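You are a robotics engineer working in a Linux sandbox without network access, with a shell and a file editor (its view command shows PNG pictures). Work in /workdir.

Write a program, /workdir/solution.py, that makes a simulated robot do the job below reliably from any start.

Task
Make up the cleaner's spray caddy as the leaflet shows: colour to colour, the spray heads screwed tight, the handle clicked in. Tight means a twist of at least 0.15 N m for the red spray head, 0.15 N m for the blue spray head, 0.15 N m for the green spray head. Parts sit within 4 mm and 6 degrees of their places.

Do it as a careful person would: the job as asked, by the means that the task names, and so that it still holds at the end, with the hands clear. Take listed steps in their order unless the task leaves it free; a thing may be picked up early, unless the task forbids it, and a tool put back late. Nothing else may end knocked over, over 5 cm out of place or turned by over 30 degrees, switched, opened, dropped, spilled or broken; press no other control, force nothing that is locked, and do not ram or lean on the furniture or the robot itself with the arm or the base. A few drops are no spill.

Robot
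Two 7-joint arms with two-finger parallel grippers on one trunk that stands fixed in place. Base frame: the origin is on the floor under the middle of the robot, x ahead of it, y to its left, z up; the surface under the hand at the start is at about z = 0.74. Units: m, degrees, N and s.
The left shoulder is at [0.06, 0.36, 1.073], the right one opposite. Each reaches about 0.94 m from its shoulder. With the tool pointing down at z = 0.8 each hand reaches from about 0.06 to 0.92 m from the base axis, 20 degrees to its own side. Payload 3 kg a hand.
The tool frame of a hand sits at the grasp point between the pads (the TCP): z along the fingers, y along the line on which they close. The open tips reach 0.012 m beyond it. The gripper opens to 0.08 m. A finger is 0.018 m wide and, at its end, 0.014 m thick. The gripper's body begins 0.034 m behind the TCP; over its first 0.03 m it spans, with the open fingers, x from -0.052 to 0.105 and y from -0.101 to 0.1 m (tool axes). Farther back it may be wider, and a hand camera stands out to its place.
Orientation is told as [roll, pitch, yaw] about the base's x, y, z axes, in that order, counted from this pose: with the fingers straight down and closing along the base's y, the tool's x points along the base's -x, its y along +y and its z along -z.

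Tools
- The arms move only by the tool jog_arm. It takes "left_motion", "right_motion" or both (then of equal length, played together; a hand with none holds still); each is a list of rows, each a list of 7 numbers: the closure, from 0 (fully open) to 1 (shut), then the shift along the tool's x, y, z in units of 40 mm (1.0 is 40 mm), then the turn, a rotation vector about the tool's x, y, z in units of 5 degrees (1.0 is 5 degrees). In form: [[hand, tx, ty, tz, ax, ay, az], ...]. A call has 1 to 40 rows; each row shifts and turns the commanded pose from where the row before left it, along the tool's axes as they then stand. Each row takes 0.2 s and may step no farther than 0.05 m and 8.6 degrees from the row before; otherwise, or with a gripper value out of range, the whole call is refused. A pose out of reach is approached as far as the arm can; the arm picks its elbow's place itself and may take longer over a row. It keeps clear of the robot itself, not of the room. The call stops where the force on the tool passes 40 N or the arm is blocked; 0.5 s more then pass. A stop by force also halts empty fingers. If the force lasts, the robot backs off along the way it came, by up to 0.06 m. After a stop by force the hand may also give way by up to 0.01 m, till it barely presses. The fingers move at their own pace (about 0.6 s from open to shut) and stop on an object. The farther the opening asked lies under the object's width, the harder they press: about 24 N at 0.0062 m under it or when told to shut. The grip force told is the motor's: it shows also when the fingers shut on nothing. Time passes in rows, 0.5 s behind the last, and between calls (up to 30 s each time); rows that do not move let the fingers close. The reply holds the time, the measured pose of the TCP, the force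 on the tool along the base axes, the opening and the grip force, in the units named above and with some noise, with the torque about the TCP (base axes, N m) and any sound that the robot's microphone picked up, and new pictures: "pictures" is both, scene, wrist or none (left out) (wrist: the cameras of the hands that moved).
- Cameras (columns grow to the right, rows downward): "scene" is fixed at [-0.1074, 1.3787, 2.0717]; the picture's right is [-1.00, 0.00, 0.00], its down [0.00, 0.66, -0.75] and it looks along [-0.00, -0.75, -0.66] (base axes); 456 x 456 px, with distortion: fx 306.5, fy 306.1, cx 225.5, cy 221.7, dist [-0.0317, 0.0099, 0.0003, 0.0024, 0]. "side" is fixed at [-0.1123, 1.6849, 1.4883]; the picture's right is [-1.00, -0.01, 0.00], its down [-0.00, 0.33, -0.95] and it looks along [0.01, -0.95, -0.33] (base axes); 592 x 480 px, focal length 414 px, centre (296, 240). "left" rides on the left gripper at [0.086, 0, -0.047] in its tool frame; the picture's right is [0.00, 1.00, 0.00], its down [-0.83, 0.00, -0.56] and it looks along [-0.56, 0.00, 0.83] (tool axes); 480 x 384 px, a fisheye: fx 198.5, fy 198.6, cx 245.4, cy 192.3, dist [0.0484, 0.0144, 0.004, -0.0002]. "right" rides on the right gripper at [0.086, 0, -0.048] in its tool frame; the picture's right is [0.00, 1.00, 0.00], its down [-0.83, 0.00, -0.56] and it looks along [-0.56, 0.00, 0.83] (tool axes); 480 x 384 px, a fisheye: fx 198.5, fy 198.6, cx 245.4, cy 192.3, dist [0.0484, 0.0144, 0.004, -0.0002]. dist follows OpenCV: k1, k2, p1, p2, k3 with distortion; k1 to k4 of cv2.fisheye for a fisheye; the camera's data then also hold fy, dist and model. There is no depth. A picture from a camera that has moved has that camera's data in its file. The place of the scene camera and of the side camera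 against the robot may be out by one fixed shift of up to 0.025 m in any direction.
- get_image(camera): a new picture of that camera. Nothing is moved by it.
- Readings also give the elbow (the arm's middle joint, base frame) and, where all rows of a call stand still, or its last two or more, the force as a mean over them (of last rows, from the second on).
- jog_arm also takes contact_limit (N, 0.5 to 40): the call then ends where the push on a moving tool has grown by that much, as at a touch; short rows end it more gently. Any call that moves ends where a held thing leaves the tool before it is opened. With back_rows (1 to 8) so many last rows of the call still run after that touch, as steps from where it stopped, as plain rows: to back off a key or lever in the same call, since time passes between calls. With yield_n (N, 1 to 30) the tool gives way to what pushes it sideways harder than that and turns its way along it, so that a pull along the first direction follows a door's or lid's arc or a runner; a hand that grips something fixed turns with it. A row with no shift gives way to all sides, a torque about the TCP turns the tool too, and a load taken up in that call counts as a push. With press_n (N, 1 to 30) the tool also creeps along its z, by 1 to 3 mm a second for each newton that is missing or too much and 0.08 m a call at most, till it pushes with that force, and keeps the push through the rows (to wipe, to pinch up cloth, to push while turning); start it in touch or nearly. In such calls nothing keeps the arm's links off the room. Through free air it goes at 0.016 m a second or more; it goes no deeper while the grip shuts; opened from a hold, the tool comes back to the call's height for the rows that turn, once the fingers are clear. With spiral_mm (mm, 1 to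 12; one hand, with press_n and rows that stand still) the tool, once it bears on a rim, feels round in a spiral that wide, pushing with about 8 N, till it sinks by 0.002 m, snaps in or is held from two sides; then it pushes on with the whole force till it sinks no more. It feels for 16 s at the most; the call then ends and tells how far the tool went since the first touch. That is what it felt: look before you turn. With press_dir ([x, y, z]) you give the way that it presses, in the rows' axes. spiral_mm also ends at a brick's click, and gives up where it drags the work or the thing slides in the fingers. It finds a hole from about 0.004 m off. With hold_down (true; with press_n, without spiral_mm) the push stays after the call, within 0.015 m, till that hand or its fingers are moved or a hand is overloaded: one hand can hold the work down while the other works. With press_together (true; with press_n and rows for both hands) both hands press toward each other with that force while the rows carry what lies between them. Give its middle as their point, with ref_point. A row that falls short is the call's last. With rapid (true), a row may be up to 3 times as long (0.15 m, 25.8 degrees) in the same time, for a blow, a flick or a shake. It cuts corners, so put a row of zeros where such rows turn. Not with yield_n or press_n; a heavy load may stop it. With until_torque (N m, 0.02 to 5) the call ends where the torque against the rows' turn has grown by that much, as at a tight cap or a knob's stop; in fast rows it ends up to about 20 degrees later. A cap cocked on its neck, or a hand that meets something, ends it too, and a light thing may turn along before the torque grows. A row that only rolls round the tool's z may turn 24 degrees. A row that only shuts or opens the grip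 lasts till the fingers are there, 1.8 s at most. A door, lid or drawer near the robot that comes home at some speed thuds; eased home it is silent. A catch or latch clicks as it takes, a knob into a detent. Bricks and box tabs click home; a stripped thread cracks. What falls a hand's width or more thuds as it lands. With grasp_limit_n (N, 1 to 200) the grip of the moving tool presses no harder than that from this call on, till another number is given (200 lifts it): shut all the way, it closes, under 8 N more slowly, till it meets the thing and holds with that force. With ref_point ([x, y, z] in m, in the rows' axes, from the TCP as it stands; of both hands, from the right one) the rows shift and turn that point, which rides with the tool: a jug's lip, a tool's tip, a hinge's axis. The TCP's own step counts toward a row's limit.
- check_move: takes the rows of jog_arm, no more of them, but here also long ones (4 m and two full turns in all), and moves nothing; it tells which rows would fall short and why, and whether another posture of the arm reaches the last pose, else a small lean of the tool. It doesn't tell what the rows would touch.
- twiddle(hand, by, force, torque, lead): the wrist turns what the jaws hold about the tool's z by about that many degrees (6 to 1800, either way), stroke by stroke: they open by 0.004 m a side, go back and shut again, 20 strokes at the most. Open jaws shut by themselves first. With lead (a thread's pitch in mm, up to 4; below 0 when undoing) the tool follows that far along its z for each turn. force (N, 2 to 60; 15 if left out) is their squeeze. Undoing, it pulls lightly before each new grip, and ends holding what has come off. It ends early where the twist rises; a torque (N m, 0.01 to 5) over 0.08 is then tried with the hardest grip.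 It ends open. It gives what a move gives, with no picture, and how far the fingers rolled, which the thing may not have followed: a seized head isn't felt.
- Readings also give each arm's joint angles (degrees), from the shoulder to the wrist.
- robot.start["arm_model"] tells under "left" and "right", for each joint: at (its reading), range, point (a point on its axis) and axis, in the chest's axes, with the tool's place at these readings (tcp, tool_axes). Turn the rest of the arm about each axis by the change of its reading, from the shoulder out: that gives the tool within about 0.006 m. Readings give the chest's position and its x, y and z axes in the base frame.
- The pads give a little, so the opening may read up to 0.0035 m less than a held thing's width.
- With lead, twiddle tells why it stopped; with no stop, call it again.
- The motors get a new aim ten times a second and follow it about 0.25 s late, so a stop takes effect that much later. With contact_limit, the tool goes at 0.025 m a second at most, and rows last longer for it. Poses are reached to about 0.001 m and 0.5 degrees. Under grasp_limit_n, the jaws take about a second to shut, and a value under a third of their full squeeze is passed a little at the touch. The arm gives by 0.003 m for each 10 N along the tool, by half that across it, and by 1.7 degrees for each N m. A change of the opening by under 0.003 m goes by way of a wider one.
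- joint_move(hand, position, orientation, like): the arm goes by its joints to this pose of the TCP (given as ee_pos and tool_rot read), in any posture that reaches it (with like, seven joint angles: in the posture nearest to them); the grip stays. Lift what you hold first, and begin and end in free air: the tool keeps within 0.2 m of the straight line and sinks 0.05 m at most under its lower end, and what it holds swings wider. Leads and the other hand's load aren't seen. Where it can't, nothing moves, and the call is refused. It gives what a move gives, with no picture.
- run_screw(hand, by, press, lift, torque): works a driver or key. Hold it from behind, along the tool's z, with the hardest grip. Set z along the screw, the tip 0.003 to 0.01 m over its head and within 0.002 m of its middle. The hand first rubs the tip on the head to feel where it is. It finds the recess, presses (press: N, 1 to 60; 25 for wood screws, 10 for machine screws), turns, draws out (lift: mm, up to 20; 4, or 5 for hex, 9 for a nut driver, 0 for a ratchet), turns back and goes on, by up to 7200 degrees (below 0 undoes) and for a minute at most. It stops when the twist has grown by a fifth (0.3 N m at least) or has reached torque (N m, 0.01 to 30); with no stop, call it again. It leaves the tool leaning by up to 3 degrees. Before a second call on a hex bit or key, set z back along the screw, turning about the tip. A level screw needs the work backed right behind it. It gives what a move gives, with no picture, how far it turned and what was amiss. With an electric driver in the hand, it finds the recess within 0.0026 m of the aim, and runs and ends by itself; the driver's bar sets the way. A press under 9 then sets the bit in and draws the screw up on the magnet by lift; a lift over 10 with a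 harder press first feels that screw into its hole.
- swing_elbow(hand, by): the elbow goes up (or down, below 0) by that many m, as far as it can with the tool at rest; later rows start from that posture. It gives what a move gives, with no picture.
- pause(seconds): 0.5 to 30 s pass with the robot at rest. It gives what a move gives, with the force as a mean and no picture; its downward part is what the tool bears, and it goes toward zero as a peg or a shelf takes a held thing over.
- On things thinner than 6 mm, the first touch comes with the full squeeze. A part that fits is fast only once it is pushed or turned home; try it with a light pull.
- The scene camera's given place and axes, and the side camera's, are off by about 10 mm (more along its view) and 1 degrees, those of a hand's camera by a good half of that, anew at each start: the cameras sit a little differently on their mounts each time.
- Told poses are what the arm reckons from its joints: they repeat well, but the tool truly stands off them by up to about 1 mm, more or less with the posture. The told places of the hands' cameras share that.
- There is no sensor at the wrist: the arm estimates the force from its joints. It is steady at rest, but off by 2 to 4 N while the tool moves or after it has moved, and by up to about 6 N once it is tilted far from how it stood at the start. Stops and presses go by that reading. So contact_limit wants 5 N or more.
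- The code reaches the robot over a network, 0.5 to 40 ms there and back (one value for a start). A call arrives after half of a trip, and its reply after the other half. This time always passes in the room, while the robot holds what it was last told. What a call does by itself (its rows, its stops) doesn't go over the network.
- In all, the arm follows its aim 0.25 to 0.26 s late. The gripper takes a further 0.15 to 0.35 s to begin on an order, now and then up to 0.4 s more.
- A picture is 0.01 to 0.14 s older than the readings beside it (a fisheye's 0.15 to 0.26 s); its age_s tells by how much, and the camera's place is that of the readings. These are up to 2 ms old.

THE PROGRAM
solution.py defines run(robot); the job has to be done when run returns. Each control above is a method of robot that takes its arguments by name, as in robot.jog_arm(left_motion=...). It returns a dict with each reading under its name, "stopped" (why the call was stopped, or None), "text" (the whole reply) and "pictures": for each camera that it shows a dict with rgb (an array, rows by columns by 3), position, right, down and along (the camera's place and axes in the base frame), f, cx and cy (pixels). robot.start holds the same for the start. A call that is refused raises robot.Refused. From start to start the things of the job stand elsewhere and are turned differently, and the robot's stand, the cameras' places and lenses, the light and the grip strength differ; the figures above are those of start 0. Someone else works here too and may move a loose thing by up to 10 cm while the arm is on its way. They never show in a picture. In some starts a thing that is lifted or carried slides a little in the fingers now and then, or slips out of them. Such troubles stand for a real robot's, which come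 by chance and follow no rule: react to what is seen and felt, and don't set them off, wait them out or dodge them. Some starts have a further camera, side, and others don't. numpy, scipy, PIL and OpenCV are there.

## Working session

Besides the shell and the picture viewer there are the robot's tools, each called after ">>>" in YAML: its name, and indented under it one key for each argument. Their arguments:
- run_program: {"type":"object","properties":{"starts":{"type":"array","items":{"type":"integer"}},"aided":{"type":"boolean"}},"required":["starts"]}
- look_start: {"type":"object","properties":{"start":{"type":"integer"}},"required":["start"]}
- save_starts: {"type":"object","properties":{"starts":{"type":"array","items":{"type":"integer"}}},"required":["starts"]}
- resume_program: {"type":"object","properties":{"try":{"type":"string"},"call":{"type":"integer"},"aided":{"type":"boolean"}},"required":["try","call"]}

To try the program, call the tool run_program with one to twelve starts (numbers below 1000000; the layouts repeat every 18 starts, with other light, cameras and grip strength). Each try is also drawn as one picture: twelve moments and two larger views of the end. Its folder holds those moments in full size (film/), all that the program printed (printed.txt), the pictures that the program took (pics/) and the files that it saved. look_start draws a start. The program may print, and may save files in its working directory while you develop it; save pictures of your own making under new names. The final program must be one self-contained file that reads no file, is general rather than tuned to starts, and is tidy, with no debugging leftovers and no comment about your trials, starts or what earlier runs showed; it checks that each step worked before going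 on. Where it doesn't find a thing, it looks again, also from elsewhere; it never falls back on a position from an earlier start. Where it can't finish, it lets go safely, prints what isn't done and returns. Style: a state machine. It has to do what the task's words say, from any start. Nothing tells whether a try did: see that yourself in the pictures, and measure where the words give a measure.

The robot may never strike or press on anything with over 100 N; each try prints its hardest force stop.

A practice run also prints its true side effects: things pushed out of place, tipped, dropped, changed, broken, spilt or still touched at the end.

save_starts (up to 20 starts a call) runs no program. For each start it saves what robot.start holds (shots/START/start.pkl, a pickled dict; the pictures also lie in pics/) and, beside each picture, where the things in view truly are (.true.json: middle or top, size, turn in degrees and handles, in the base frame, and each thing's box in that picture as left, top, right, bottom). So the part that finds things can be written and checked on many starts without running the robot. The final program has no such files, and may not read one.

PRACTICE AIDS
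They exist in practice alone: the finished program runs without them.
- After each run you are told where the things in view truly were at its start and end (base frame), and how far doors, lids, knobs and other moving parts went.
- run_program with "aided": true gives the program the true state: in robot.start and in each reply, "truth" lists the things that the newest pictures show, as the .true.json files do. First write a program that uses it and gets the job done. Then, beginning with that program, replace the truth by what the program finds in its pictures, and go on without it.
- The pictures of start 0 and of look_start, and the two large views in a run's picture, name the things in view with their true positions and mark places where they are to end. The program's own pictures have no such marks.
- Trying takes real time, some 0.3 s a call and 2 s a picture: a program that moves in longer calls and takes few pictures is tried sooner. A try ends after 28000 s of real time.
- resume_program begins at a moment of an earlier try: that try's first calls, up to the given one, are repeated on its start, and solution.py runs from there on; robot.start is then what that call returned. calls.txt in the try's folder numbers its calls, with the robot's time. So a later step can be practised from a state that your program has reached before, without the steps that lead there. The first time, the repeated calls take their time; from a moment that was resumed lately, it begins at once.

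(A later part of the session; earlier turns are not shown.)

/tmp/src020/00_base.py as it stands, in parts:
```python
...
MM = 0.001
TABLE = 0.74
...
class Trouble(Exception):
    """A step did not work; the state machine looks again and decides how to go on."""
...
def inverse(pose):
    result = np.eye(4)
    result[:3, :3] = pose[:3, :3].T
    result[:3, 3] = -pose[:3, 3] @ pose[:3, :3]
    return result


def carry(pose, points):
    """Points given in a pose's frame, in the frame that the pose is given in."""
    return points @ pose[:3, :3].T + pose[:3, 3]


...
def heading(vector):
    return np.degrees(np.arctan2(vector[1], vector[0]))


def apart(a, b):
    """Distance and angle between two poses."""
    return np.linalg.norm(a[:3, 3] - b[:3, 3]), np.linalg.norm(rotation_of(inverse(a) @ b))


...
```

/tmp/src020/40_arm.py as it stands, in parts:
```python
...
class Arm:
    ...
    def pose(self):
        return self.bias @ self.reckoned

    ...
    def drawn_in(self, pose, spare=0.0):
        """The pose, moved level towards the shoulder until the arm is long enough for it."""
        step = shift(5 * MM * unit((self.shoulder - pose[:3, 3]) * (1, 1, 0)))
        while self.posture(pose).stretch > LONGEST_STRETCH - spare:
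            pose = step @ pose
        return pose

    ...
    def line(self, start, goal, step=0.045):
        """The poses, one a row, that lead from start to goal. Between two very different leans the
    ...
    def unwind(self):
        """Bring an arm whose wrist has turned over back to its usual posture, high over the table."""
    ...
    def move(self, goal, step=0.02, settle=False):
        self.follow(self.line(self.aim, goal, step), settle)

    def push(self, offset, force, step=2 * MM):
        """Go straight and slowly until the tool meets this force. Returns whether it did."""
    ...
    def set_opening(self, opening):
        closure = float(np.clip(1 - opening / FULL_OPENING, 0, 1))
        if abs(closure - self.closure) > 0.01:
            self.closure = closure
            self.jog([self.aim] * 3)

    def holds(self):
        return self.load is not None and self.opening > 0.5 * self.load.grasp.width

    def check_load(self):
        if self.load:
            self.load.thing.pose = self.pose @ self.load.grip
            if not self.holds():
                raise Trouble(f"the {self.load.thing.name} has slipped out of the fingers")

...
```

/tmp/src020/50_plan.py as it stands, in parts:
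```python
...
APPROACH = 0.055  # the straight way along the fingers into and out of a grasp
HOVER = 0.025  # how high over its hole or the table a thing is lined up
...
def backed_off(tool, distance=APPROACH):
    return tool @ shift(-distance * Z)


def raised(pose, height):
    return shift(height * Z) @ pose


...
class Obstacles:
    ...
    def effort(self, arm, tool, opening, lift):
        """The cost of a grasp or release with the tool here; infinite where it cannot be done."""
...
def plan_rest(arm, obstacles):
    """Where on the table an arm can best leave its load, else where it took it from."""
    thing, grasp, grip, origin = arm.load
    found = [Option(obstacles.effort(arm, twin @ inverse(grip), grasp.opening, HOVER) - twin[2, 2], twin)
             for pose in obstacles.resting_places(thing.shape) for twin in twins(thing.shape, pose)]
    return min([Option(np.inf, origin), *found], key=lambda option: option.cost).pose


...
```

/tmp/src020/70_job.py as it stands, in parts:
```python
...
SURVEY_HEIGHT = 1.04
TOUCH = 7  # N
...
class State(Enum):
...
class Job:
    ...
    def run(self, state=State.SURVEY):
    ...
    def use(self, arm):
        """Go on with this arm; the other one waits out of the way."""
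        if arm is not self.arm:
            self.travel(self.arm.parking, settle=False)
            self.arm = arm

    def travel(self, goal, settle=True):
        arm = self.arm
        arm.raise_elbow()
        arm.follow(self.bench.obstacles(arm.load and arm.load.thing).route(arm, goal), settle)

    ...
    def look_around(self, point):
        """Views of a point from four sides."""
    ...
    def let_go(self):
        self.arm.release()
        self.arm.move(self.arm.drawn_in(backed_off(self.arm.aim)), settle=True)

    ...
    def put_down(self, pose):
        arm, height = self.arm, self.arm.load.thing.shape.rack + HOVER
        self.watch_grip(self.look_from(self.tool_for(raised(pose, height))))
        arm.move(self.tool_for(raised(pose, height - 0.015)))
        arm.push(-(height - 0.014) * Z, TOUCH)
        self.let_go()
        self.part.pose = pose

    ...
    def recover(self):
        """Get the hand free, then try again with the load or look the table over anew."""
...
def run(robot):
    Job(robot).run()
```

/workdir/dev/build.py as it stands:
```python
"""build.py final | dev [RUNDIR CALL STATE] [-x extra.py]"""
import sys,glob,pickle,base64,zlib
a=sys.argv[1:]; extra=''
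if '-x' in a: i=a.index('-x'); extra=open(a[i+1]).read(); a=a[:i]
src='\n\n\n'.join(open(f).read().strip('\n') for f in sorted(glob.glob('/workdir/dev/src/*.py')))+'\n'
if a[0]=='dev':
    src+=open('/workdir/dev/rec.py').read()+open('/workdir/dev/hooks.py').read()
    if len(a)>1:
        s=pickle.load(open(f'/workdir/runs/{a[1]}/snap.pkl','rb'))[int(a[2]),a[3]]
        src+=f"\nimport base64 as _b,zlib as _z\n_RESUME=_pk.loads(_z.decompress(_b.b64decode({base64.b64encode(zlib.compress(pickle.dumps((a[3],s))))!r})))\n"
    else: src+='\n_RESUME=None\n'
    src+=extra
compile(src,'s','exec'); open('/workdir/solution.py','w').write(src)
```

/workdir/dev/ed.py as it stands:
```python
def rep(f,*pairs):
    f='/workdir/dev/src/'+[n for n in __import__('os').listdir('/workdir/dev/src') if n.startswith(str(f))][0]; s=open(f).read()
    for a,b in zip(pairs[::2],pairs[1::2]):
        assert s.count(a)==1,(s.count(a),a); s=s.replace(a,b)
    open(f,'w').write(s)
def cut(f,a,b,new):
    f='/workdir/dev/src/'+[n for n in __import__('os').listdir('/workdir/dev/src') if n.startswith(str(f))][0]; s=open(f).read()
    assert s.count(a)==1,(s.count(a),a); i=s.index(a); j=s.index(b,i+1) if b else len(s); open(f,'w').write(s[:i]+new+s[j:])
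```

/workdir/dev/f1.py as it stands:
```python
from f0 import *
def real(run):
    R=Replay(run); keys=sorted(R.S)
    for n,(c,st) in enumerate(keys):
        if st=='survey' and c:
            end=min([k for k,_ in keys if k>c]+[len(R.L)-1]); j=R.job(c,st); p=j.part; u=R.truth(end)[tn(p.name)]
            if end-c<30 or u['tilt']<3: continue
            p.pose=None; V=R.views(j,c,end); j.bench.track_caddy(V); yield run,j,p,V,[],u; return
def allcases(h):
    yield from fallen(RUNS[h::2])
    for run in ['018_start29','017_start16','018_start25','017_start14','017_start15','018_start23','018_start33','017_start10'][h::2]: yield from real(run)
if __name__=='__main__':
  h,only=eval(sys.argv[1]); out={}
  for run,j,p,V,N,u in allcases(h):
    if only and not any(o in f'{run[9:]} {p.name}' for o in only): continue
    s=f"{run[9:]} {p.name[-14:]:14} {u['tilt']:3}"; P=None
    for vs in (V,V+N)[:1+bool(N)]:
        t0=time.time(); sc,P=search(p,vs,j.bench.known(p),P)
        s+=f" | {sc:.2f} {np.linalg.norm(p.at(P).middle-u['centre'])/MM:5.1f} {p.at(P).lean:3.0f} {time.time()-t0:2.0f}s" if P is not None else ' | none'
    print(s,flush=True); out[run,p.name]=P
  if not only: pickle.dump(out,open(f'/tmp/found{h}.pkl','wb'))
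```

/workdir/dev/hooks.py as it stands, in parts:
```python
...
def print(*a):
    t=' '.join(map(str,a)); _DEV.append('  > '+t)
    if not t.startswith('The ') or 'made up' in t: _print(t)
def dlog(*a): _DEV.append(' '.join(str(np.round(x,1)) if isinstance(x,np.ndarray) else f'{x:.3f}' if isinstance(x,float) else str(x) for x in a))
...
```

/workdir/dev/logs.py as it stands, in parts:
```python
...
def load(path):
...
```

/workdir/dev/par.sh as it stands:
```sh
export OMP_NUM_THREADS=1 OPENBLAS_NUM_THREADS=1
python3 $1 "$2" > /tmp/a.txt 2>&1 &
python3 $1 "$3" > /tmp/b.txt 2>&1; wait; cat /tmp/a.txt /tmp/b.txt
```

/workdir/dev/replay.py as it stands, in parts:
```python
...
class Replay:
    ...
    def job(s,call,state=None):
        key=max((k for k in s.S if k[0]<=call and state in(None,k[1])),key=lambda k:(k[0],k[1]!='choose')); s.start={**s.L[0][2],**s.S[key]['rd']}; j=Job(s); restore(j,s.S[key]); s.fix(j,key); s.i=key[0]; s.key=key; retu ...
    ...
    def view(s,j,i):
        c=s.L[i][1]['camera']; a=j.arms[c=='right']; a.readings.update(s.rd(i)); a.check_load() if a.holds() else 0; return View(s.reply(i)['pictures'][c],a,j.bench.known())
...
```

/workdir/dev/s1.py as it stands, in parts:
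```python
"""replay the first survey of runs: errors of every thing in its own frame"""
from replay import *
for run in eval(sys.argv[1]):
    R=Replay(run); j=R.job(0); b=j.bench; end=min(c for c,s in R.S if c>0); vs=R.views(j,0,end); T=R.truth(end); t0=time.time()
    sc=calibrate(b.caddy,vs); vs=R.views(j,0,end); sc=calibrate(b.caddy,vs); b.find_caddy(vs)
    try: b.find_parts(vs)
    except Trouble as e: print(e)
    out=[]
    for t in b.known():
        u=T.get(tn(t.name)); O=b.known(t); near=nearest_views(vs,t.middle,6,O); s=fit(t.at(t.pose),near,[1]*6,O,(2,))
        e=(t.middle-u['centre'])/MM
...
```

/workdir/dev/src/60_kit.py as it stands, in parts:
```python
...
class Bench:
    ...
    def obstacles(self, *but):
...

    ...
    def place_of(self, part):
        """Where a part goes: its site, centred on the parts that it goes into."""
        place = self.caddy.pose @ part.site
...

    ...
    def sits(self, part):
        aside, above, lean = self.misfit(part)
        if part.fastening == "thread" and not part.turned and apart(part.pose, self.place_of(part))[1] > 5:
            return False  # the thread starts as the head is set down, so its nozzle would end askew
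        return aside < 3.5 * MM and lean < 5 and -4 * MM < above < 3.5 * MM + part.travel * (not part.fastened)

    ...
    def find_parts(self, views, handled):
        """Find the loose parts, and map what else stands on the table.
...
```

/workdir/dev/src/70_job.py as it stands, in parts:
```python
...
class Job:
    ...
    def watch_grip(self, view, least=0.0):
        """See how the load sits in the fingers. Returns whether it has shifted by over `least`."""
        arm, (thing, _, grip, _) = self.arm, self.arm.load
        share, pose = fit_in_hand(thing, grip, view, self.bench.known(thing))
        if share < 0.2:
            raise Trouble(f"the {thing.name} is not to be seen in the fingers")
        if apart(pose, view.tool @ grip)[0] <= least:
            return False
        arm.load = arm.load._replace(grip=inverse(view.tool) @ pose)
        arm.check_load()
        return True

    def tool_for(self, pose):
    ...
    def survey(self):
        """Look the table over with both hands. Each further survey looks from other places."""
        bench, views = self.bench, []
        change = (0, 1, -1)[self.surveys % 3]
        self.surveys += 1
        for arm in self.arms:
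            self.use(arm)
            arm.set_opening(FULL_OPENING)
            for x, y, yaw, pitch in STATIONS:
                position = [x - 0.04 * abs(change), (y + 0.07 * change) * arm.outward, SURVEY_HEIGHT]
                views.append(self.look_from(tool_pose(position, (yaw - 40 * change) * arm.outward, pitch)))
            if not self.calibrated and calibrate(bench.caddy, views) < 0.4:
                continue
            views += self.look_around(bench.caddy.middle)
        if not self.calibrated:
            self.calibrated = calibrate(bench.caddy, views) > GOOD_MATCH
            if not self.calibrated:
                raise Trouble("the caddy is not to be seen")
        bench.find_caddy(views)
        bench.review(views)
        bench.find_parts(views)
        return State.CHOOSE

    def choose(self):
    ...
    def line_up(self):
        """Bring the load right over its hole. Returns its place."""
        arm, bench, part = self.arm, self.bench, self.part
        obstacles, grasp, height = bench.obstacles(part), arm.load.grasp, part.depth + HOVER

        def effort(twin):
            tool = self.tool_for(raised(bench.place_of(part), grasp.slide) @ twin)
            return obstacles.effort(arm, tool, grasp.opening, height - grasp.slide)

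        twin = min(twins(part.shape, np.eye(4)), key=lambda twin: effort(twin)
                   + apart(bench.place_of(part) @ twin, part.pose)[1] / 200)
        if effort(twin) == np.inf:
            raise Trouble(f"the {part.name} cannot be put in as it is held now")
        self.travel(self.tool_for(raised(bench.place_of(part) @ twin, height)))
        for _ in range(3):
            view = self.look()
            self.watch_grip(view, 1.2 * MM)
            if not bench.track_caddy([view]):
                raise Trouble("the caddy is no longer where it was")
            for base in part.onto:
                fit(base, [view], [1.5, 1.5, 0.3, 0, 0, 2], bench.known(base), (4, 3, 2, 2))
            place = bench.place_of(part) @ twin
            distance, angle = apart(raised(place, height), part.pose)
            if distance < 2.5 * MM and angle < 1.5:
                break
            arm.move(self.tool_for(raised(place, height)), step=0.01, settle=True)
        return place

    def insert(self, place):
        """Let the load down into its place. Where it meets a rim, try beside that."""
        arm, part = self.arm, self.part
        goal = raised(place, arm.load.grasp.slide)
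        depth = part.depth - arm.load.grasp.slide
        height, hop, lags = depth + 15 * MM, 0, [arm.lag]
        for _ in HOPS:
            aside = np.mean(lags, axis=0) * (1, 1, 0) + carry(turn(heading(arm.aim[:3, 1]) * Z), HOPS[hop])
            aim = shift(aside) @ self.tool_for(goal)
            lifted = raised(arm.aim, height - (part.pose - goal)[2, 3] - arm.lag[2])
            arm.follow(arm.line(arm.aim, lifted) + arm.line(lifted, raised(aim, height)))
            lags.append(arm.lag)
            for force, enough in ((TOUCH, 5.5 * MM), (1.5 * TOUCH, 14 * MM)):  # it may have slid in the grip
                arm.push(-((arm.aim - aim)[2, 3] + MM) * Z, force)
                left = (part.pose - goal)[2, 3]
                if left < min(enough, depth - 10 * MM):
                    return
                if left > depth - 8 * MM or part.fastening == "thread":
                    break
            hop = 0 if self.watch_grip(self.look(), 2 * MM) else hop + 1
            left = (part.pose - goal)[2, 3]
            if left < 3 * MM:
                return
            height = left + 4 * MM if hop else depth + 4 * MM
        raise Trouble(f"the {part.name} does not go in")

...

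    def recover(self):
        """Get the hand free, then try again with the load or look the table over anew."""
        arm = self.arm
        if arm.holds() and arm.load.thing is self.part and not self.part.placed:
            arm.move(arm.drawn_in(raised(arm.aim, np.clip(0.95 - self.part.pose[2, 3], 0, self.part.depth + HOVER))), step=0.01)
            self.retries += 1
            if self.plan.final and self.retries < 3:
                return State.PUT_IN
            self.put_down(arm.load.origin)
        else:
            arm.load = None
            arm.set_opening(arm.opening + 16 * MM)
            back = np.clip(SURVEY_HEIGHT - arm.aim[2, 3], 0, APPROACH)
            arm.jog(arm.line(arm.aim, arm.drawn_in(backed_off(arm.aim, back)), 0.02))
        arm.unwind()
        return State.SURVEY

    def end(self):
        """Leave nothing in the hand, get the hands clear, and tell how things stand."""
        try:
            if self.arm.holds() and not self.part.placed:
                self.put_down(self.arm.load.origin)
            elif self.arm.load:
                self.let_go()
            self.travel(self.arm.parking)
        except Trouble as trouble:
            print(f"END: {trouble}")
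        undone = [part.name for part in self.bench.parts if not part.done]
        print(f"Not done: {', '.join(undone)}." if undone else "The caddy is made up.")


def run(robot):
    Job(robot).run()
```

```bash
cd /workdir/dev; python3 - <<'E'
from ed import *
rep(60,"""        if part.fastening == "thread" and not part.turned and apart(part.pose, self.place_of(part))[1] > 5:
            return False  # the thread starts as the head is set down, so its nozzle would end askew
""","""        askew = heading((inverse(self.caddy.pose @ part.site) @ part.pose)[:3, 0])
        if part.fastening == "thread" and not part.turned and abs(askew) > 4:
            return False  # the thread starts as the head is set down, so its nozzle would end askew
""")
rep(70,"""        if apart(pose, view.tool @ grip)[0] <= least:
            return False
        arm.load = arm.load._replace(grip=inverse(view.tool) @ pose)
        arm.check_load()
        return True
""","""        distance, angle = apart(pose, view.tool @ grip)
        if distance <= least:
            return False
        arm.load = arm.load._replace(grip=inverse(view.tool) @ pose)
        arm.check_load()
        if angle > 5 and self.plan.final and not thing.shape.rack:
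            self.plan = self.plan._replace(final=False)
            raise Trouble(f"the {thing.name} has swung round in the fingers")
        return True
""",
"""        bench.find_parts(views)
        return State.CHOOSE
""","""        doubtful = bench.find_parts(views, self.part)[:3]
        for point in doubtful:
            self.use(min(self.arms, key=lambda arm: np.linalg.norm(point - arm.shoulder)))
            views += self.look_around(point)
        if doubtful:
            bench.find_parts(views, self.part)
        for part in bench.parts:
            if part.pose is None:
                raise Trouble(f"the {part.name} is not to be seen")
        return State.CHOOSE
""",
"""        if effort(twin) == np.inf:
            raise""","""        if effort(twin) == np.inf:
            self.plan = self.plan._replace(final=False)
            raise""",
"((TOUCH, 5.5 * MM), (1.5","((TOUCH, 4.8 * MM), (1.5")
cut(70,"    def recover(self):","def run(robot):",'''    def recover(self):
        """Get the hand free, then try again with the load or look the table over anew."""
        arm, part = self.arm, self.part
        carried = arm.load and arm.load.thing is part and not part.placed
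        if carried and arm.holds():
            lift = np.clip(0.95 - part.pose[2, 3], 0, part.depth + HOVER)
            arm.move(arm.drawn_in(raised(arm.aim, lift)), step=0.01)
            self.retries += 1
            if self.plan.final and self.retries < 3:
                return State.PUT_IN
            self.put_down(plan_rest(arm, self.bench.obstacles(part)))
        else:
            if carried:
                part.pose = raised(part.pose, TABLE - carry(part.pose, part.shape.corners)[:, 2].min())
            arm.load = None
            arm.set_opening(arm.opening + 16 * MM)
            back = np.clip(SURVEY_HEIGHT - arm.aim[2, 3], 0, APPROACH)
            arm.jog(arm.line(arm.aim, arm.drawn_in(backed_off(arm.aim, back)), 0.02))
        arm.unwind()
        return State.SURVEY

    def end(self):
        """Leave nothing in the hand, get the hands clear, and tell how things stand."""
        arm = self.arm
        try:
            if arm.holds() and arm.load.thing is self.part and not self.part.placed:
                with contextlib.suppress(Trouble):
                    self.put_down(plan_rest(arm, self.bench.obstacles(self.part)))
            if arm.holds():
                arm.push((TABLE - arm.aim[2, 3]) * Z, TOUCH)
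            if arm.load:
                self.let_go()
            self.travel(arm.parking)
        except Trouble as trouble:
            print(f"END: {trouble}")
        undone = [part.name for part in self.bench.parts if not part.done]
        print(f"Not done: {', '.join(undone)}." if undone else "The caddy is made up.")


''')
E
sed -i 's/b.find_parts(vs)/b.find_parts(vs,None)/' s1.py; sed -i 's/search(p,vs,j.bench.known(p),P)/search(p,vs,j.bench.known(p),[P]*(P is not None))/' f1.py
cat > x2.py <<'E'

def _MAIN(job,R):
    """forced drops: opens the fingers at a random moment of carrying the chosen part"""
    b=job.bench; P=b.parts; seed=int(abs(R.start['left_ee_pos'][0]+R.start['pictures']['left']['f'])*1e6); rng=np.random.default_rng(seed)
    todo={int(rng.choice(k)):rng.uniform() for k in _KINDS}; dlog('drops',todo)
    for a in job.arms:
        def jog(poses,_j=a.jog,_a=a,**k):
            i=_a.load and _a.load.thing in P and not _a.load.thing.placed and P.index(_a.load.thing)
            if i is not False and i in todo and not k and len(poses)>8 and apart(poses[-1],_a.aim)[0]>abs((poses[-1]-_a.aim)[2,3])+.02:
                n=int(todo.pop(i)**1.5*(len(poses)-4)); 
                if n: _j(poses[:n])
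                _a.closure=max(0,1-(_a.opening+.03)/.08); _j([_a.aim]*4); _a.closure=1.0; _j([_a.aim]*4); dlog('  DROPPED',P[i].name,n,len(poses)); poses=poses[n:]
            return _j(poses,**k)
        a.jog=jog
    job.run()
_KINDS=[(6,7,8),(9,)]
E
python3 build.py dev -x x2.py; (sh par.sh p2.py "0,(6,7,8,9)" "1,(6,7,8,9)" > /tmp/p2.txt; sh par.sh f1.py "0,()" "1,()" > /tmp/f1.txt) > /dev/null 2>&1 &
```

```text
(no output)
```

>>> run_program:
  starts: [36,37,38,40,41,42,43,44,45,47]
  aided: true

```text
start 36: the program ran to its end; ended at 651 s after 327 calls; force stops 0; side effects: none; picture: runs/021_start36/film.png
truly, at the start (base frame, m): spray caddy middle [0.602, -0.114, 0.761], turned 166.0 degrees; red label bottle middle [0.651, 0.175, 0.806], turned -76.0 degrees; red refill middle [0.723, -0.275, 0.803], turned -90.0 degrees; blue label bottle middle [0.732, 0.082, 0.806], turned -176.0 degrees; blue refill middle [0.593, -0.275, 0.803], turned -90.0 degrees; green label bottle middle [0.473, 0.135, 0.806], turned 98.0 degrees; green refill middle [0.658, -0.275, 0.803], turned -90.0 degrees; keyboard brush middle [0.788, -0.275, 0.81], turned -90.0 degrees; small yellow squeegee middle [0.8, -0.36, 0.801], turned 0.0 degrees; red spray head middle [0.82, 0.185, 0.769], turned 79.0 degrees; blue spray head middle [0.754, 0.335, 0.769], turned 66.0 degrees; green spray head middle [0.816, 0.05, 0.769], turned -101.0 degrees; black carrying handle middle [0.645, -0.36, 0.817], turned 0.0 degrees; thumb nut middle [0.625, 0.39, 0.748], turned 90.0 degrees; thumb nut middle [0.685, 0.39, 0.748], turned 90.0 degrees; yellow network insert middle [0.745, 0.39, 0.755], turned -90.0 degrees
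truly, at the end (base frame, m): spray caddy middle [0.602, -0.114, 0.761], turned 166.0 degrees; red label bottle middle [0.719, -0.101, 0.812], turned -105.0 degrees; red refill middle [0.719, -0.101, 0.837], turned -38.0 degrees; blue label bottle middle [0.613, -0.074, 0.812], turned -104.0 degrees; blue refill middle [0.612, -0.073, 0.837], turned 21.0 degrees; green label bottle middle [0.506, -0.047, 0.812], turned 76.0 degrees; green refill middle [0.506, -0.047, 0.837], turned 36.0 degrees; keyboard brush middle [0.788, -0.275, 0.81], turned -90.0 degrees; small yellow squeegee middle [0.8, -0.36, 0.801], turned 0.0 degrees; red spray head middle [0.722, -0.087, 0.894], turned 166.0 degrees; blue spray head middle [0.752, 0.335, 0.769], turned 67.0 degrees; green spray head middle [0.816, 0.05, 0.769], turned -101.0 degrees; black carrying handle middle [0.645, -0.36, 0.817], turned 0.0 degrees; leaflet middle [0.974, -0.05, 0.873], turned -90.0 degrees; white charger middle [0.64, 0.47, 0.775], turned 0.0 degrees
SET_ASIDE: the blue spray head has slipped out of the fingers
ion.py", line 2128, in g
    try: return f()
                ~^^
  File "solution.py", line 1811, in survey
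    doubtful = bench.find_parts(views, self.part)[:3]
               ~~~~~~~~~~~~~~~~^^^^^^^^^^^^^^^^^^
  File "solution.py", line 1596, in find_parts
    doubts[part] = [pose] * (score < SURE_MATCH or part is handled and part.lean > 10)
                   ~~~~~~~^~~~~~~~~~~~~~~~~~~~~~~~~~~~~~~~~~~~~~~~~~~~~~~~~~~~~~~~~~~~
TypeError: can't multiply sequence by non-int of type 'numpy.bool'

start 37: the program ran to its end; ended at 449 s after 235 calls; force stops 0; side effects: none; picture: runs/021_start37/film.png
truly, at the start (base frame, m): spray caddy middle [0.536, 0.05, 0.761], turned 47.0 degrees; red label bottle middle [0.658, 0.281, 0.806], turned 75.0 degrees; red refill middle [0.722, -0.175, 0.803], turned -90.0 degrees; blue label bottle middle [0.769, 0.206, 0.806], turned -170.0 degrees; blue refill middle [0.592, -0.175, 0.803], turned -90.0 degrees; green label bottle middle [0.523, 0.368, 0.806], turned 27.0 degrees; green refill middle [0.658, -0.175, 0.803], turned -90.0 degrees; keyboard brush middle [0.787, -0.175, 0.81], turned -90.0 degrees; small yellow squeegee middle [0.8, -0.26, 0.801], turned 0.0 degrees; red spray head middle [0.674, 0.423, 0.769], turned 70.0 degrees; blue spray head middle [0.797, 0.437, 0.769], turned -91.0 degrees; green spray head middle [0.791, 0.088, 0.769], turned -8.0 degrees; black carrying handle middle [0.645, -0.26, 0.817], turned 0.0 degrees; thumb nut middle [0.625, 0.49, 0.748], turned 90.0 degrees; thumb nut middle [0.685, 0.49, 0.748], turned 90.0 degrees; white charger middle [0.64, 0.57, 0.775], turned 0.0 degrees
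truly, at the end (base frame, m): spray caddy middle [0.536, 0.05, 0.761], turned 47.0 degrees; red label bottle middle [0.491, -0.058, 0.812], turned -43.0 degrees; red refill middle [0.491, -0.058, 0.837], turned -128.0 degrees; blue label bottle middle [0.566, 0.022, 0.812], turned 47.0 degrees; blue refill middle [0.565, 0.023, 0.837], turned -20.0 degrees; green label bottle middle [0.641, 0.103, 0.812], turned -133.0 degrees; green refill middle [0.642, 0.103, 0.837], turned -105.0 degrees; keyboard brush middle [0.787, -0.175, 0.81], turned -90.0 degrees; small yellow squeegee middle [0.8, -0.26, 0.801], turned 0.0 degrees; red spray head middle [0.6, 0.454, 0.769], turned 72.0 degrees; blue spray head middle [0.797, 0.437, 0.769], turned -91.0 degrees; green spray head middle [0.791, 0.088, 0.769], turned -8.0 degrees; black carrying handle middle [0.645, -0.26, 0.817], turned 0.0 degrees; white charger middle [0.64, 0.57, 0.775], turned 0.0 degrees; leaflet middle [0.977, 0.087, 0.873], turned -91.0 degrees; thumb nut middle [0.625, 0.49, 0.748], turned 90.0 degrees
PICK: the red spray head is no longer where it was
ion.py", line 2128, in g
    try: return f()
                ~^^
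  File "solution.py", line 1811, in survey
    doubtful = bench.find_parts(views, self.part)[:3]
               ~~~~~~~~~~~~~~~~^^^^^^^^^^^^^^^^^^
  File "solution.py", line 1596, in find_parts
    doubts[part] = [pose] * (score < SURE_MATCH or part is handled and part.lean > 10)
                   ~~~~~~~^~~~~~~~~~~~~~~~~~~~~~~~~~~~~~~~~~~~~~~~~~~~~~~~~~~~~~~~~~~~
TypeError: can't multiply sequence by non-int of type 'numpy.bool'

start 38: the program ran to its end; ended at 628 s after 317 calls; force stops 0; side effects: none; picture: runs/021_start38/film.png
truly, at the start (base frame, m): spray caddy middle [0.545, 0.039, 0.761], turned -163.0 degrees; red label bottle middle [0.656, 0.216, 0.806], turned -18.0 degrees; red refill middle [0.673, -0.175, 0.803], turned -90.0 degrees; blue label bottle middle [0.753, 0.248, 0.806], turned -46.0 degrees; blue refill middle [0.543, -0.175, 0.803], turned -90.0 degrees; green label bottle middle [0.425, 0.218, 0.806], turned -56.0 degrees; green refill middle [0.608, -0.175, 0.803], turned -90.0 degrees; keyboard brush middle [0.738, -0.175, 0.81], turned -90.0 degrees; small yellow squeegee middle [0.75, -0.26, 0.801], turned 0.0 degrees; red spray head middle [0.909, 0.305, 0.769], turned -85.0 degrees; blue spray head middle [0.697, 0.291, 0.755], turned 140.0 degrees; green spray head middle [0.528, 0.256, 0.769], turned 104.0 degrees; black carrying handle middle [0.595, -0.26, 0.817], turned 0.0 degrees; thumb nut middle [0.575, 0.49, 0.748], turned 90.0 degrees; thumb nut middle [0.635, 0.49, 0.748], turned 90.0 degrees
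truly, at the end (base frame, m): spray caddy middle [0.545, 0.039, 0.761], turned -163.0 degrees; red label bottle middle [0.638, 0.111, 0.812], turned -74.0 degrees; blue label bottle middle [0.534, 0.078, 0.812], turned 17.0 degrees; blue refill middle [0.533, 0.079, 0.837], turned 9.0 degrees; green label bottle middle [0.428, 0.046, 0.812], turned -163.0 degrees; green refill middle [0.428, 0.046, 0.837], turned -35.0 degrees; keyboard brush middle [0.738, -0.175, 0.81], turned -90.0 degrees; small yellow squeegee middle [0.75, -0.26, 0.801], turned 0.0 degrees; red spray head middle [0.634, 0.124, 0.894], turned -163.0 degrees; blue spray head middle [0.697, 0.291, 0.755], turned 140.0 degrees; green spray head middle [0.528, 0.256, 0.769], turned 104.0 degrees; black carrying handle middle [0.595, -0.26, 0.817], turned 0.0 degrees; leaflet middle [0.919, 0.014, 0.873], turned -86.0 degrees; white charger middle [0.59, 0.57, 0.775], turned 0.0 degrees; thumb nut middle [0.575, 0.49, 0.748], turned 90.0 degrees; black charger middle [0.665, 0.57, 0.78], turned 0.0 degrees
PICK: no grasp brings the blue spray head to its place
ion.py", line 2128, in g
    try: return f()
                ~^^
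  File "solution.py", line 1811, in survey
    doubtful = bench.find_parts(views, self.part)[:3]
               ~~~~~~~~~~~~~~~~^^^^^^^^^^^^^^^^^^
  File "solution.py", line 1596, in find_parts
    doubts[part] = [pose] * (score < SURE_MATCH or part is handled and part.lean > 10)
                   ~~~~~~~^~~~~~~~~~~~~~~~~~~~~~~~~~~~~~~~~~~~~~~~~~~~~~~~~~~~~~~~~~~~
TypeError: can't multiply sequence by non-int of type 'numpy.bool'

start 40: the program ran to its end; ended at 493 s after 248 calls; force stops 0; side effects: none; picture: runs/021_start40/film.png
truly, at the start (base frame, m): spray caddy middle [0.591, -0.014, 0.761], turned -89.0 degrees; red label bottle middle [0.48, 0.187, 0.806], turned 174.0 degrees; red refill middle [0.673, -0.225, 0.803], turned -90.0 degrees; blue label bottle middle [0.461, 0.087, 0.806], turned -22.0 degrees; blue refill middle [0.543, -0.225, 0.803], turned -90.0 degrees; green label bottle middle [0.642, 0.208, 0.806], turned -128.0 degrees; green refill middle [0.608, -0.225, 0.803], turned -90.0 degrees; keyboard brush middle [0.738, -0.225, 0.81], turned -90.0 degrees; small yellow squeegee middle [0.75, -0.31, 0.801], turned 0.0 degrees; red spray head middle [0.725, 0.061, 0.769], turned 180.0 degrees; blue spray head middle [0.839, 0.31, 0.769], turned 94.0 degrees; green spray head middle [0.733, 0.146, 0.769], turned 88.0 degrees; black carrying handle middle [0.595, -0.31, 0.817], turned 0.0 degrees; thumb nut middle [0.575, 0.44, 0.748], turned 90.0 degrees; thumb nut middle [0.635, 0.44, 0.748], turned 90.0 degrees; yellow network insert middle [0.695, 0.44, 0.755], turned -90.0 degrees
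truly, at the end (base frame, m): spray caddy middle [0.591, -0.014, 0.761], turned -89.0 degrees; red label bottle middle [0.549, 0.096, 0.812], turned 91.0 degrees; red refill middle [0.55, 0.096, 0.837], turned 75.0 degrees; blue label bottle middle [0.55, -0.015, 0.812], turned 91.0 degrees; blue refill middle [0.55, -0.014, 0.837], turned -21.0 degrees; green label bottle middle [0.552, -0.125, 0.812], turned 91.0 degrees; green refill middle [0.552, -0.124, 0.837], turned 76.0 degrees; keyboard brush middle [0.738, -0.225, 0.81], turned -90.0 degrees; small yellow squeegee middle [0.75, -0.31, 0.801], turned 0.0 degrees; red spray head middle [0.725, 0.061, 0.769], turned 179.0 degrees; blue spray head middle [0.839, 0.31, 0.769], turned 94.0 degrees; green spray head middle [0.733, 0.146, 0.769], turned 88.0 degrees; black carrying handle middle [0.595, -0.31, 0.817], turned 0.0 degrees; leaflet middle [0.915, -0.013, 0.873], turned -88.0 degrees; white charger middle [0.59, 0.52, 0.775], turned 0.0 degrees; thumb nut middle [0.575, 0.44, 0.748], turned 90.0 degrees
PUT_IN: the red spray head has slipped out of the fingers
ion.py", line 2128, in g
    try: return f()
                ~^^
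  File "solution.py", line 1811, in survey
    doubtful = bench.find_parts(views, self.part)[:3]
               ~~~~~~~~~~~~~~~~^^^^^^^^^^^^^^^^^^
  File "solution.py", line 1596, in find_parts
    doubts[part] = [pose] * (score < SURE_MATCH or part is handled and part.lean > 10)
                   ~~~~~~~^~~~~~~~~~~~~~~~~~~~~~~~~~~~~~~~~~~~~~~~~~~~~~~~~~~~~~~~~~~~
TypeError: can't multiply sequence by non-int of type 'numpy.bool'

start 41: the program ran to its end; ended at 241 s after 122 calls; force stops 0; side effects: none; picture: runs/021_start41/film.png
truly, at the start (base frame, m): spray caddy middle [0.514, -0.016, 0.761], turned -101.0 degrees; red label bottle middle [0.737, 0.049, 0.806], turned -31.0 degrees; red refill middle [0.672, -0.225, 0.803], turned -90.0 degrees; blue label bottle middle [0.685, 0.18, 0.806], turned -116.0 degrees; blue refill middle [0.542, -0.225, 0.803], turned -90.0 degrees; green label bottle middle [0.433, 0.233, 0.806], turned 153.0 degrees; green refill middle [0.608, -0.225, 0.803], turned -90.0 degrees; keyboard brush middle [0.737, -0.225, 0.81], turned -90.0 degrees; small yellow squeegee middle [0.75, -0.31, 0.801], turned 0.0 degrees; red spray head middle [0.554, 0.209, 0.769], turned 154.0 degrees; blue spray head middle [0.614, 0.369, 0.755], turned -84.0 degrees; green spray head middle [0.909, 0.233, 0.769], turned 76.0 degrees; black carrying handle middle [0.595, -0.31, 0.817], turned 0.0 degrees; thumb nut middle [0.575, 0.44, 0.748], turned 90.0 degrees; thumb nut middle [0.636, 0.442, 0.748], turned 95.0 degrees
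truly, at the end (base frame, m): spray caddy middle [0.514, -0.016, 0.761], turned -101.0 degrees; red label bottle middle [0.495, 0.101, 0.812], turned 79.0 degrees; red refill middle [0.672, -0.225, 0.803], turned -90.0 degrees; blue label bottle middle [0.699, 0.043, 0.766], turned -77.0 degrees; blue refill middle [0.542, -0.225, 0.803], turned -90.0 degrees; green label bottle middle [0.433, 0.233, 0.806], turned 153.0 degrees; green refill middle [0.608, -0.225, 0.803], turned -90.0 degrees; keyboard brush middle [0.737, -0.225, 0.81], turned -90.0 degrees; small yellow squeegee middle [0.75, -0.31, 0.801], turned 0.0 degrees; red spray head middle [0.554, 0.209, 0.769], turned 154.0 degrees; blue spray head middle [0.614, 0.369, 0.755], turned -84.0 degrees; green spray head middle [0.909, 0.233, 0.769], turned 76.0 degrees; black carrying handle middle [0.595, -0.31, 0.817], turned 0.0 degrees; white charger middle [0.59, 0.52, 0.775], turned 0.0 degrees; leaflet middle [0.928, -0.039, 0.873], turned -91.0 degrees; thumb nut middle [0.575, 0.44, 0.748], turned 90.0 degrees
PUT_IN: the blue bottle has slipped out of the fingers
ion.py", line 2128, in g
    try: return f()
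                ~^^
  File "solution.py", line 1811, in survey
    doubtful = bench.find_parts(views, self.part)[:3]
               ~~~~~~~~~~~~~~~~^^^^^^^^^^^^^^^^^^
  File "solution.py", line 1596, in find_parts
    doubts[part] = [pose] * (score < SURE_MATCH or part is handled and part.lean > 10)
                   ~~~~~~~^~~~~~~~~~~~~~~~~~~~~~~~~~~~~~~~~~~~~~~~~~~~~~~~~~~~~~~~~~~~
TypeError: can't multiply sequence by non-int of type 'numpy.bool'

start 42: the program ran to its end; ended at 495 s after 246 calls; force stops 0; side effects: none; picture: runs/021_start42/film.png
truly, at the start (base frame, m): spray caddy middle [0.72, -0.029, 0.761], turned -85.0 degrees; red label bottle middle [0.554, 0.0, 0.806], turned 24.0 degrees; red refill middle [0.773, -0.225, 0.803], turned -90.0 degrees; blue label bottle middle [0.843, 0.234, 0.806], turned 37.0 degrees; blue refill middle [0.643, -0.225, 0.803], turned -90.0 degrees; green label bottle middle [0.64, 0.206, 0.806], turned -135.0 degrees; green refill middle [0.708, -0.225, 0.803], turned -90.0 degrees; keyboard brush middle [0.838, -0.225, 0.81], turned -90.0 degrees; small yellow squeegee middle [0.85, -0.31, 0.801], turned 0.0 degrees; red spray head middle [0.71, 0.392, 0.755], turned 93.0 degrees; blue spray head middle [0.47, 0.262, 0.769], turned -16.0 degrees; green spray head middle [0.749, 0.202, 0.769], turned -47.0 degrees; black carrying handle middle [0.695, -0.31, 0.817], turned 0.0 degrees; thumb nut middle [0.675, 0.441, 0.748], turned 92.0 degrees; thumb nut middle [0.735, 0.44, 0.748], turned 90.0 degrees; white charger middle [0.69, 0.52, 0.775], turned 0.0 degrees
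truly, at the end (base frame, m): spray caddy middle [0.72, -0.029, 0.761], turned -85.0 degrees; red label bottle middle [0.669, 0.078, 0.812], turned -85.0 degrees; red refill middle [0.669, 0.079, 0.837], turned -125.0 degrees; blue label bottle middle [0.679, -0.032, 0.812], turned 95.0 degrees; blue refill middle [0.679, -0.031, 0.837], turned -62.0 degrees; green label bottle middle [0.689, -0.141, 0.812], turned -85.0 degrees; green refill middle [0.689, -0.141, 0.837], turned 81.0 degrees; keyboard brush middle [0.838, -0.225, 0.81], turned -90.0 degrees; small yellow squeegee middle [0.85, -0.31, 0.801], turned 0.0 degrees; red spray head middle [0.709, 0.392, 0.755], turned 92.0 degrees; blue spray head middle [0.47, 0.262, 0.769], turned -16.0 degrees; green spray head middle [0.749, 0.202, 0.769], turned -47.0 degrees; black carrying handle middle [0.695, -0.31, 0.817], turned 0.0 degrees; leaflet middle [1.02, -0.016, 0.873], turned -89.0 degrees
SET_ASIDE: the red spray head has slipped out of the fingers
ion.py", line 2128, in g
    try: return f()
                ~^^
  File "solution.py", line 1811, in survey
    doubtful = bench.find_parts(views, self.part)[:3]
               ~~~~~~~~~~~~~~~~^^^^^^^^^^^^^^^^^^
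  File "solution.py", line 1596, in find_parts
    doubts[part] = [pose] * (score < SURE_MATCH or part is handled and part.lean > 10)
                   ~~~~~~~^~~~~~~~~~~~~~~~~~~~~~~~~~~~~~~~~~~~~~~~~~~~~~~~~~~~~~~~~~~~
TypeError: can't multiply sequence by non-int of type 'numpy.bool'

start 43: the program ran to its end; ended at 483 s after 246 calls; force stops 0; side effects: none; picture: runs/021_start43/film.png
truly, at the start (base frame, m): spray caddy middle [0.503, -0.049, 0.761], turned 148.0 degrees; red label bottle middle [0.388, 0.287, 0.806], turned 63.0 degrees; red refill middle [0.723, -0.225, 0.803], turned -90.0 degrees; blue label bottle middle [0.606, 0.193, 0.806], turned 83.0 degrees; blue refill middle [0.593, -0.225, 0.803], turned -90.0 degrees; green label bottle middle [0.413, 0.153, 0.806], turned -141.0 degrees; green refill middle [0.658, -0.225, 0.803], turned -90.0 degrees; keyboard brush middle [0.788, -0.225, 0.81], turned -90.0 degrees; small yellow squeegee middle [0.8, -0.31, 0.801], turned 0.0 degrees; red spray head middle [0.786, 0.163, 0.769], turned -87.0 degrees; blue spray head middle [0.775, 0.061, 0.769], turned 176.0 degrees; green spray head middle [0.842, 0.237, 0.769], turned 91.0 degrees; black carrying handle middle [0.645, -0.31, 0.817], turned 0.0 degrees; thumb nut middle [0.625, 0.44, 0.748], turned 90.0 degrees; thumb nut middle [0.685, 0.44, 0.748], turned 90.0 degrees; yellow network insert middle [0.745, 0.44, 0.755], turned -90.0 degrees
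truly, at the end (base frame, m): spray caddy middle [0.503, -0.049, 0.761], turned 148.0 degrees; red label bottle middle [0.618, -0.073, 0.812], turned -33.0 degrees; red refill middle [0.618, -0.073, 0.837], turned -75.0 degrees; blue label bottle middle [0.524, -0.015, 0.812], turned 148.0 degrees; blue refill middle [0.525, -0.014, 0.837], turned 15.0 degrees; green label bottle middle [0.432, 0.045, 0.812], turned -122.0 degrees; green refill middle [0.433, 0.045, 0.837], turned -165.0 degrees; keyboard brush middle [0.788, -0.225, 0.81], turned -90.0 degrees; small yellow squeegee middle [0.8, -0.31, 0.801], turned 0.0 degrees; red spray head middle [0.699, -0.086, 0.755], turned 1.0 degrees; blue spray head middle [0.775, 0.061, 0.769], turned 176.0 degrees; green spray head middle [0.842, 0.237, 0.769], turned 91.0 degrees; black carrying handle middle [0.645, -0.31, 0.817], turned 0.0 degrees; white charger middle [0.64, 0.52, 0.775], turned 0.0 degrees; leaflet middle [0.957, -0.017, 0.873], turned -90.0 degrees; thumb nut middle [0.625, 0.44, 0.748], turned 90.0 degrees
PUT_IN: the red spray head has slipped out of the fingers
ion.py", line 2128, in g
    try: return f()
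                ~^^
  File "solution.py", line 1811, in survey
    doubtful = bench.find_parts(views, self.part)[:3]
               ~~~~~~~~~~~~~~~~^^^^^^^^^^^^^^^^^^
  File "solution.py", line 1596, in find_parts
    doubts[part] = [pose] * (score < SURE_MATCH or part is handled and part.lean > 10)
                   ~~~~~~~^~~~~~~~~~~~~~~~~~~~~~~~~~~~~~~~~~~~~~~~~~~~~~~~~~~~~~~~~~~~
TypeError: can't multiply sequence by non-int of type 'numpy.bool'

start 44: the program ran to its end; ended at 479 s after 247 calls; force stops 0; side effects: none; picture: runs/021_start44/film.png
truly, at the start (base frame, m): spray caddy middle [0.7, -0.082, 0.761], turned -92.0 degrees; red label bottle middle [0.848, -0.1, 0.806], turned -98.0 degrees; red refill middle [0.773, -0.325, 0.803], turned -90.0 degrees; blue label bottle middle [0.84, -0.189, 0.806], turned 26.0 degrees; blue refill middle [0.643, -0.325, 0.803], turned -90.0 degrees; green label bottle middle [0.765, 0.136, 0.806], turned -165.0 degrees; green refill middle [0.708, -0.325, 0.803], turned -90.0 degrees; keyboard brush middle [0.838, -0.325, 0.81], turned -90.0 degrees; small yellow squeegee middle [0.85, -0.41, 0.801], turned 0.0 degrees; red spray head middle [0.555, 0.058, 0.769], turned 133.0 degrees; blue spray head middle [0.86, 0.113, 0.769], turned 160.0 degrees; green spray head middle [0.574, 0.145, 0.769], turned 93.0 degrees; black carrying handle middle [0.695, -0.41, 0.817], turned 0.0 degrees; thumb nut middle [0.675, 0.34, 0.748], turned 90.0 degrees; thumb nut middle [0.735, 0.34, 0.748], turned 90.0 degrees; yellow network insert middle [0.795, 0.34, 0.755], turned -90.0 degrees
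truly, at the end (base frame, m): spray caddy middle [0.7, -0.082, 0.761], turned -92.0 degrees; red label bottle middle [0.663, 0.028, 0.812], turned -92.0 degrees; red refill middle [0.664, 0.028, 0.837], turned -81.0 degrees; blue label bottle middle [0.659, -0.082, 0.812], turned -2.0 degrees; blue refill middle [0.659, -0.081, 0.837], turned -95.0 degrees; green label bottle middle [0.656, -0.192, 0.812], turned -92.0 degrees; green refill middle [0.655, -0.192, 0.837], turned 75.0 degrees; keyboard brush middle [0.838, -0.325, 0.81], turned -90.0 degrees; small yellow squeegee middle [0.85, -0.41, 0.801], turned 0.0 degrees; red spray head middle [0.59, 0.058, 0.755], turned 79.0 degrees; blue spray head middle [0.86, 0.113, 0.769], turned 160.0 degrees; green spray head middle [0.574, 0.145, 0.769], turned 93.0 degrees; black carrying handle middle [0.695, -0.41, 0.817], turned 0.0 degrees; leaflet middle [1.023, -0.107, 0.873], turned -90.0 degrees
PUT_IN: there is no free way for the right hand
PUT_IN: the red spray head has slipped out of the fingers
ion.py", line 2128, in g
    try: return f()
                ~^^
  File "solution.py", line 1811, in survey
    doubtful = bench.find_parts(views, self.part)[:3]
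               ~~~~~~~~~~~~~~~~^^^^^^^^^^^^^^^^^^
  File "solution.py", line 1596, in find_parts
    doubts[part] = [pose] * (score < SURE_MATCH or part is handled and part.lean > 10)
                   ~~~~~~~^~~~~~~~~~~~~~~~~~~~~~~~~~~~~~~~~~~~~~~~~~~~~~~~~~~~~~~~~~~~
TypeError: can't multiply sequence by non-int of type 'numpy.bool'

start 45: the program ran to its end; ended at 487 s after 245 calls; force stops 0; side effects: none; picture: runs/021_start45/film.png
truly, at the start (base frame, m): spray caddy middle [0.481, -0.149, 0.761], turned -175.0 degrees; red label bottle middle [0.511, 0.074, 0.806], turned 40.0 degrees; red refill middle [0.722, -0.275, 0.803], turned -90.0 degrees; blue label bottle middle [0.665, 0.121, 0.806], turned 130.0 degrees; blue refill middle [0.592, -0.275, 0.803], turned -90.0 degrees; green label bottle middle [0.695, -0.032, 0.806], turned -73.0 degrees; green refill middle [0.658, -0.275, 0.803], turned -90.0 degrees; keyboard brush middle [0.788, -0.275, 0.81], turned -90.0 degrees; small yellow squeegee middle [0.8, -0.36, 0.801], turned 0.0 degrees; red spray head middle [0.652, 0.243, 0.777], turned -54.0 degrees; blue spray head middle [0.482, 0.202, 0.769], turned 118.0 degrees; green spray head middle [0.744, 0.237, 0.777], turned 24.0 degrees; black carrying handle middle [0.645, -0.36, 0.817], turned 0.0 degrees; thumb nut middle [0.625, 0.39, 0.748], turned 90.0 degrees; thumb nut middle [0.685, 0.39, 0.748], turned 90.0 degrees; yellow network insert middle [0.745, 0.39, 0.755], turned -90.0 degrees
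truly, at the end (base frame, m): spray caddy middle [0.481, -0.149, 0.761], turned -175.0 degrees; red label bottle middle [0.587, -0.098, 0.812], turned 95.0 degrees; red refill middle [0.588, -0.098, 0.837], turned -175.0 degrees; blue label bottle middle [0.478, -0.108, 0.812], turned -85.0 degrees; blue refill middle [0.478, -0.108, 0.837], turned 42.0 degrees; green label bottle middle [0.368, -0.117, 0.812], turned 95.0 degrees; green refill middle [0.368, -0.117, 0.837], turned 20.0 degrees; keyboard brush middle [0.788, -0.275, 0.81], turned -90.0 degrees; small yellow squeegee middle [0.8, -0.36, 0.801], turned 0.0 degrees; red spray head middle [0.683, 0.187, 0.755], turned 112.0 degrees; blue spray head middle [0.482, 0.202, 0.769], turned 118.0 degrees; green spray head middle [0.744, 0.237, 0.777], turned 24.0 degrees; black carrying handle middle [0.645, -0.36, 0.817], turned 0.0 degrees; white charger middle [0.64, 0.47, 0.775], turned 0.0 degrees
SET_ASIDE: the red spray head has slipped out of the fingers
ion.py", line 2128, in g
    try: return f()
                ~^^
  File "solution.py", line 1811, in survey
    doubtful = bench.find_parts(views, self.part)[:3]
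               ~~~~~~~~~~~~~~~~^^^^^^^^^^^^^^^^^^
  File "solution.py", line 1596, in find_parts
    doubts[part] = [pose] * (score < SURE_MATCH or part is handled and part.lean > 10)
                   ~~~~~~~^~~~~~~~~~~~~~~~~~~~~~~~~~~~~~~~~~~~~~~~~~~~~~~~~~~~~~~~~~~~
TypeError: can't multiply sequence by non-int of type 'numpy.bool'

start 47: the program ran to its end; ended at 851 s after 416 calls; force stops 0; side effects: none; picture: runs/021_start47/film.png
truly, at the start (base frame, m): spray caddy middle [0.575, 0.04, 0.761], turned -165.0 degrees; red label bottle middle [0.813, 0.105, 0.806], turned 89.0 degrees; red refill middle [0.723, -0.225, 0.803], turned -90.0 degrees; blue label bottle middle [0.671, 0.233, 0.806], turned 17.0 degrees; blue refill middle [0.593, -0.225, 0.803], turned -90.0 degrees; green label bottle middle [0.475, 0.205, 0.806], turned 107.0 degrees; green refill middle [0.658, -0.225, 0.803], turned -90.0 degrees; keyboard brush middle [0.788, -0.225, 0.81], turned -90.0 degrees; small yellow squeegee middle [0.8, -0.31, 0.801], turned 0.0 degrees; red spray head middle [0.834, 0.389, 0.769], turned -71.0 degrees; blue spray head middle [0.79, 0.231, 0.755], turned 110.0 degrees; green spray head middle [0.934, 0.269, 0.769], turned -4.0 degrees; black carrying handle middle [0.645, -0.31, 0.817], turned 0.0 degrees; thumb nut middle [0.625, 0.44, 0.748], turned 90.0 degrees; thumb nut middle [0.685, 0.44, 0.748], turned 90.0 degrees; white charger middle [0.64, 0.52, 0.775], turned 0.0 degrees
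truly, at the end (base frame, m): spray caddy middle [0.575, 0.04, 0.761], turned -165.0 degrees; red label bottle middle [0.671, 0.108, 0.812], turned 104.0 degrees; red refill middle [0.67, 0.108, 0.837], turned 74.0 degrees; blue label bottle middle [0.565, 0.08, 0.812], turned 103.0 degrees; blue refill middle [0.564, 0.08, 0.837], turned 15.0 degrees; green label bottle middle [0.459, 0.052, 0.812], turned -165.0 degrees; green refill middle [0.459, 0.052, 0.837], turned -3.0 degrees; keyboard brush middle [0.788, -0.225, 0.81], turned -90.0 degrees; small yellow squeegee middle [0.8, -0.31, 0.801], turned 0.0 degrees; red spray head middle [0.667, 0.121, 0.894], turned -164.0 degrees; blue spray head middle [0.561, 0.093, 0.894], turned -165.0 degrees; green spray head middle [0.357, 0.186, 0.755], turned 100.0 degrees; black carrying handle middle [0.645, -0.31, 0.817], turned 0.0 degrees; leaflet middle [0.972, -0.011, 0.873], turned -87.0 degrees; white charger middle [0.64, 0.52, 0.775], turned 0.0 degrees; thumb nut middle [0.625, 0.44, 0.748], turned 90.0 degrees
SET_ASIDE: the green spray head has slipped out of the fingers
ion.py", line 2128, in g
    try: return f()
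                ~^^
  File "solution.py", line 1811, in survey
    doubtful = bench.find_parts(views, self.part)[:3]
               ~~~~~~~~~~~~~~~~^^^^^^^^^^^^^^^^^^
  File "solution.py", line 1596, in find_parts
    doubts[part] = [pose] * (score < SURE_MATCH or part is handled and part.lean > 10)
                   ~~~~~~~^~~~~~~~~~~~~~~~~~~~~~~~~~~~~~~~~~~~~~~~~~~~~~~~~~~~~~~~~~~~
TypeError: can't multiply sequence by non-int of type 'numpy.bool'
```

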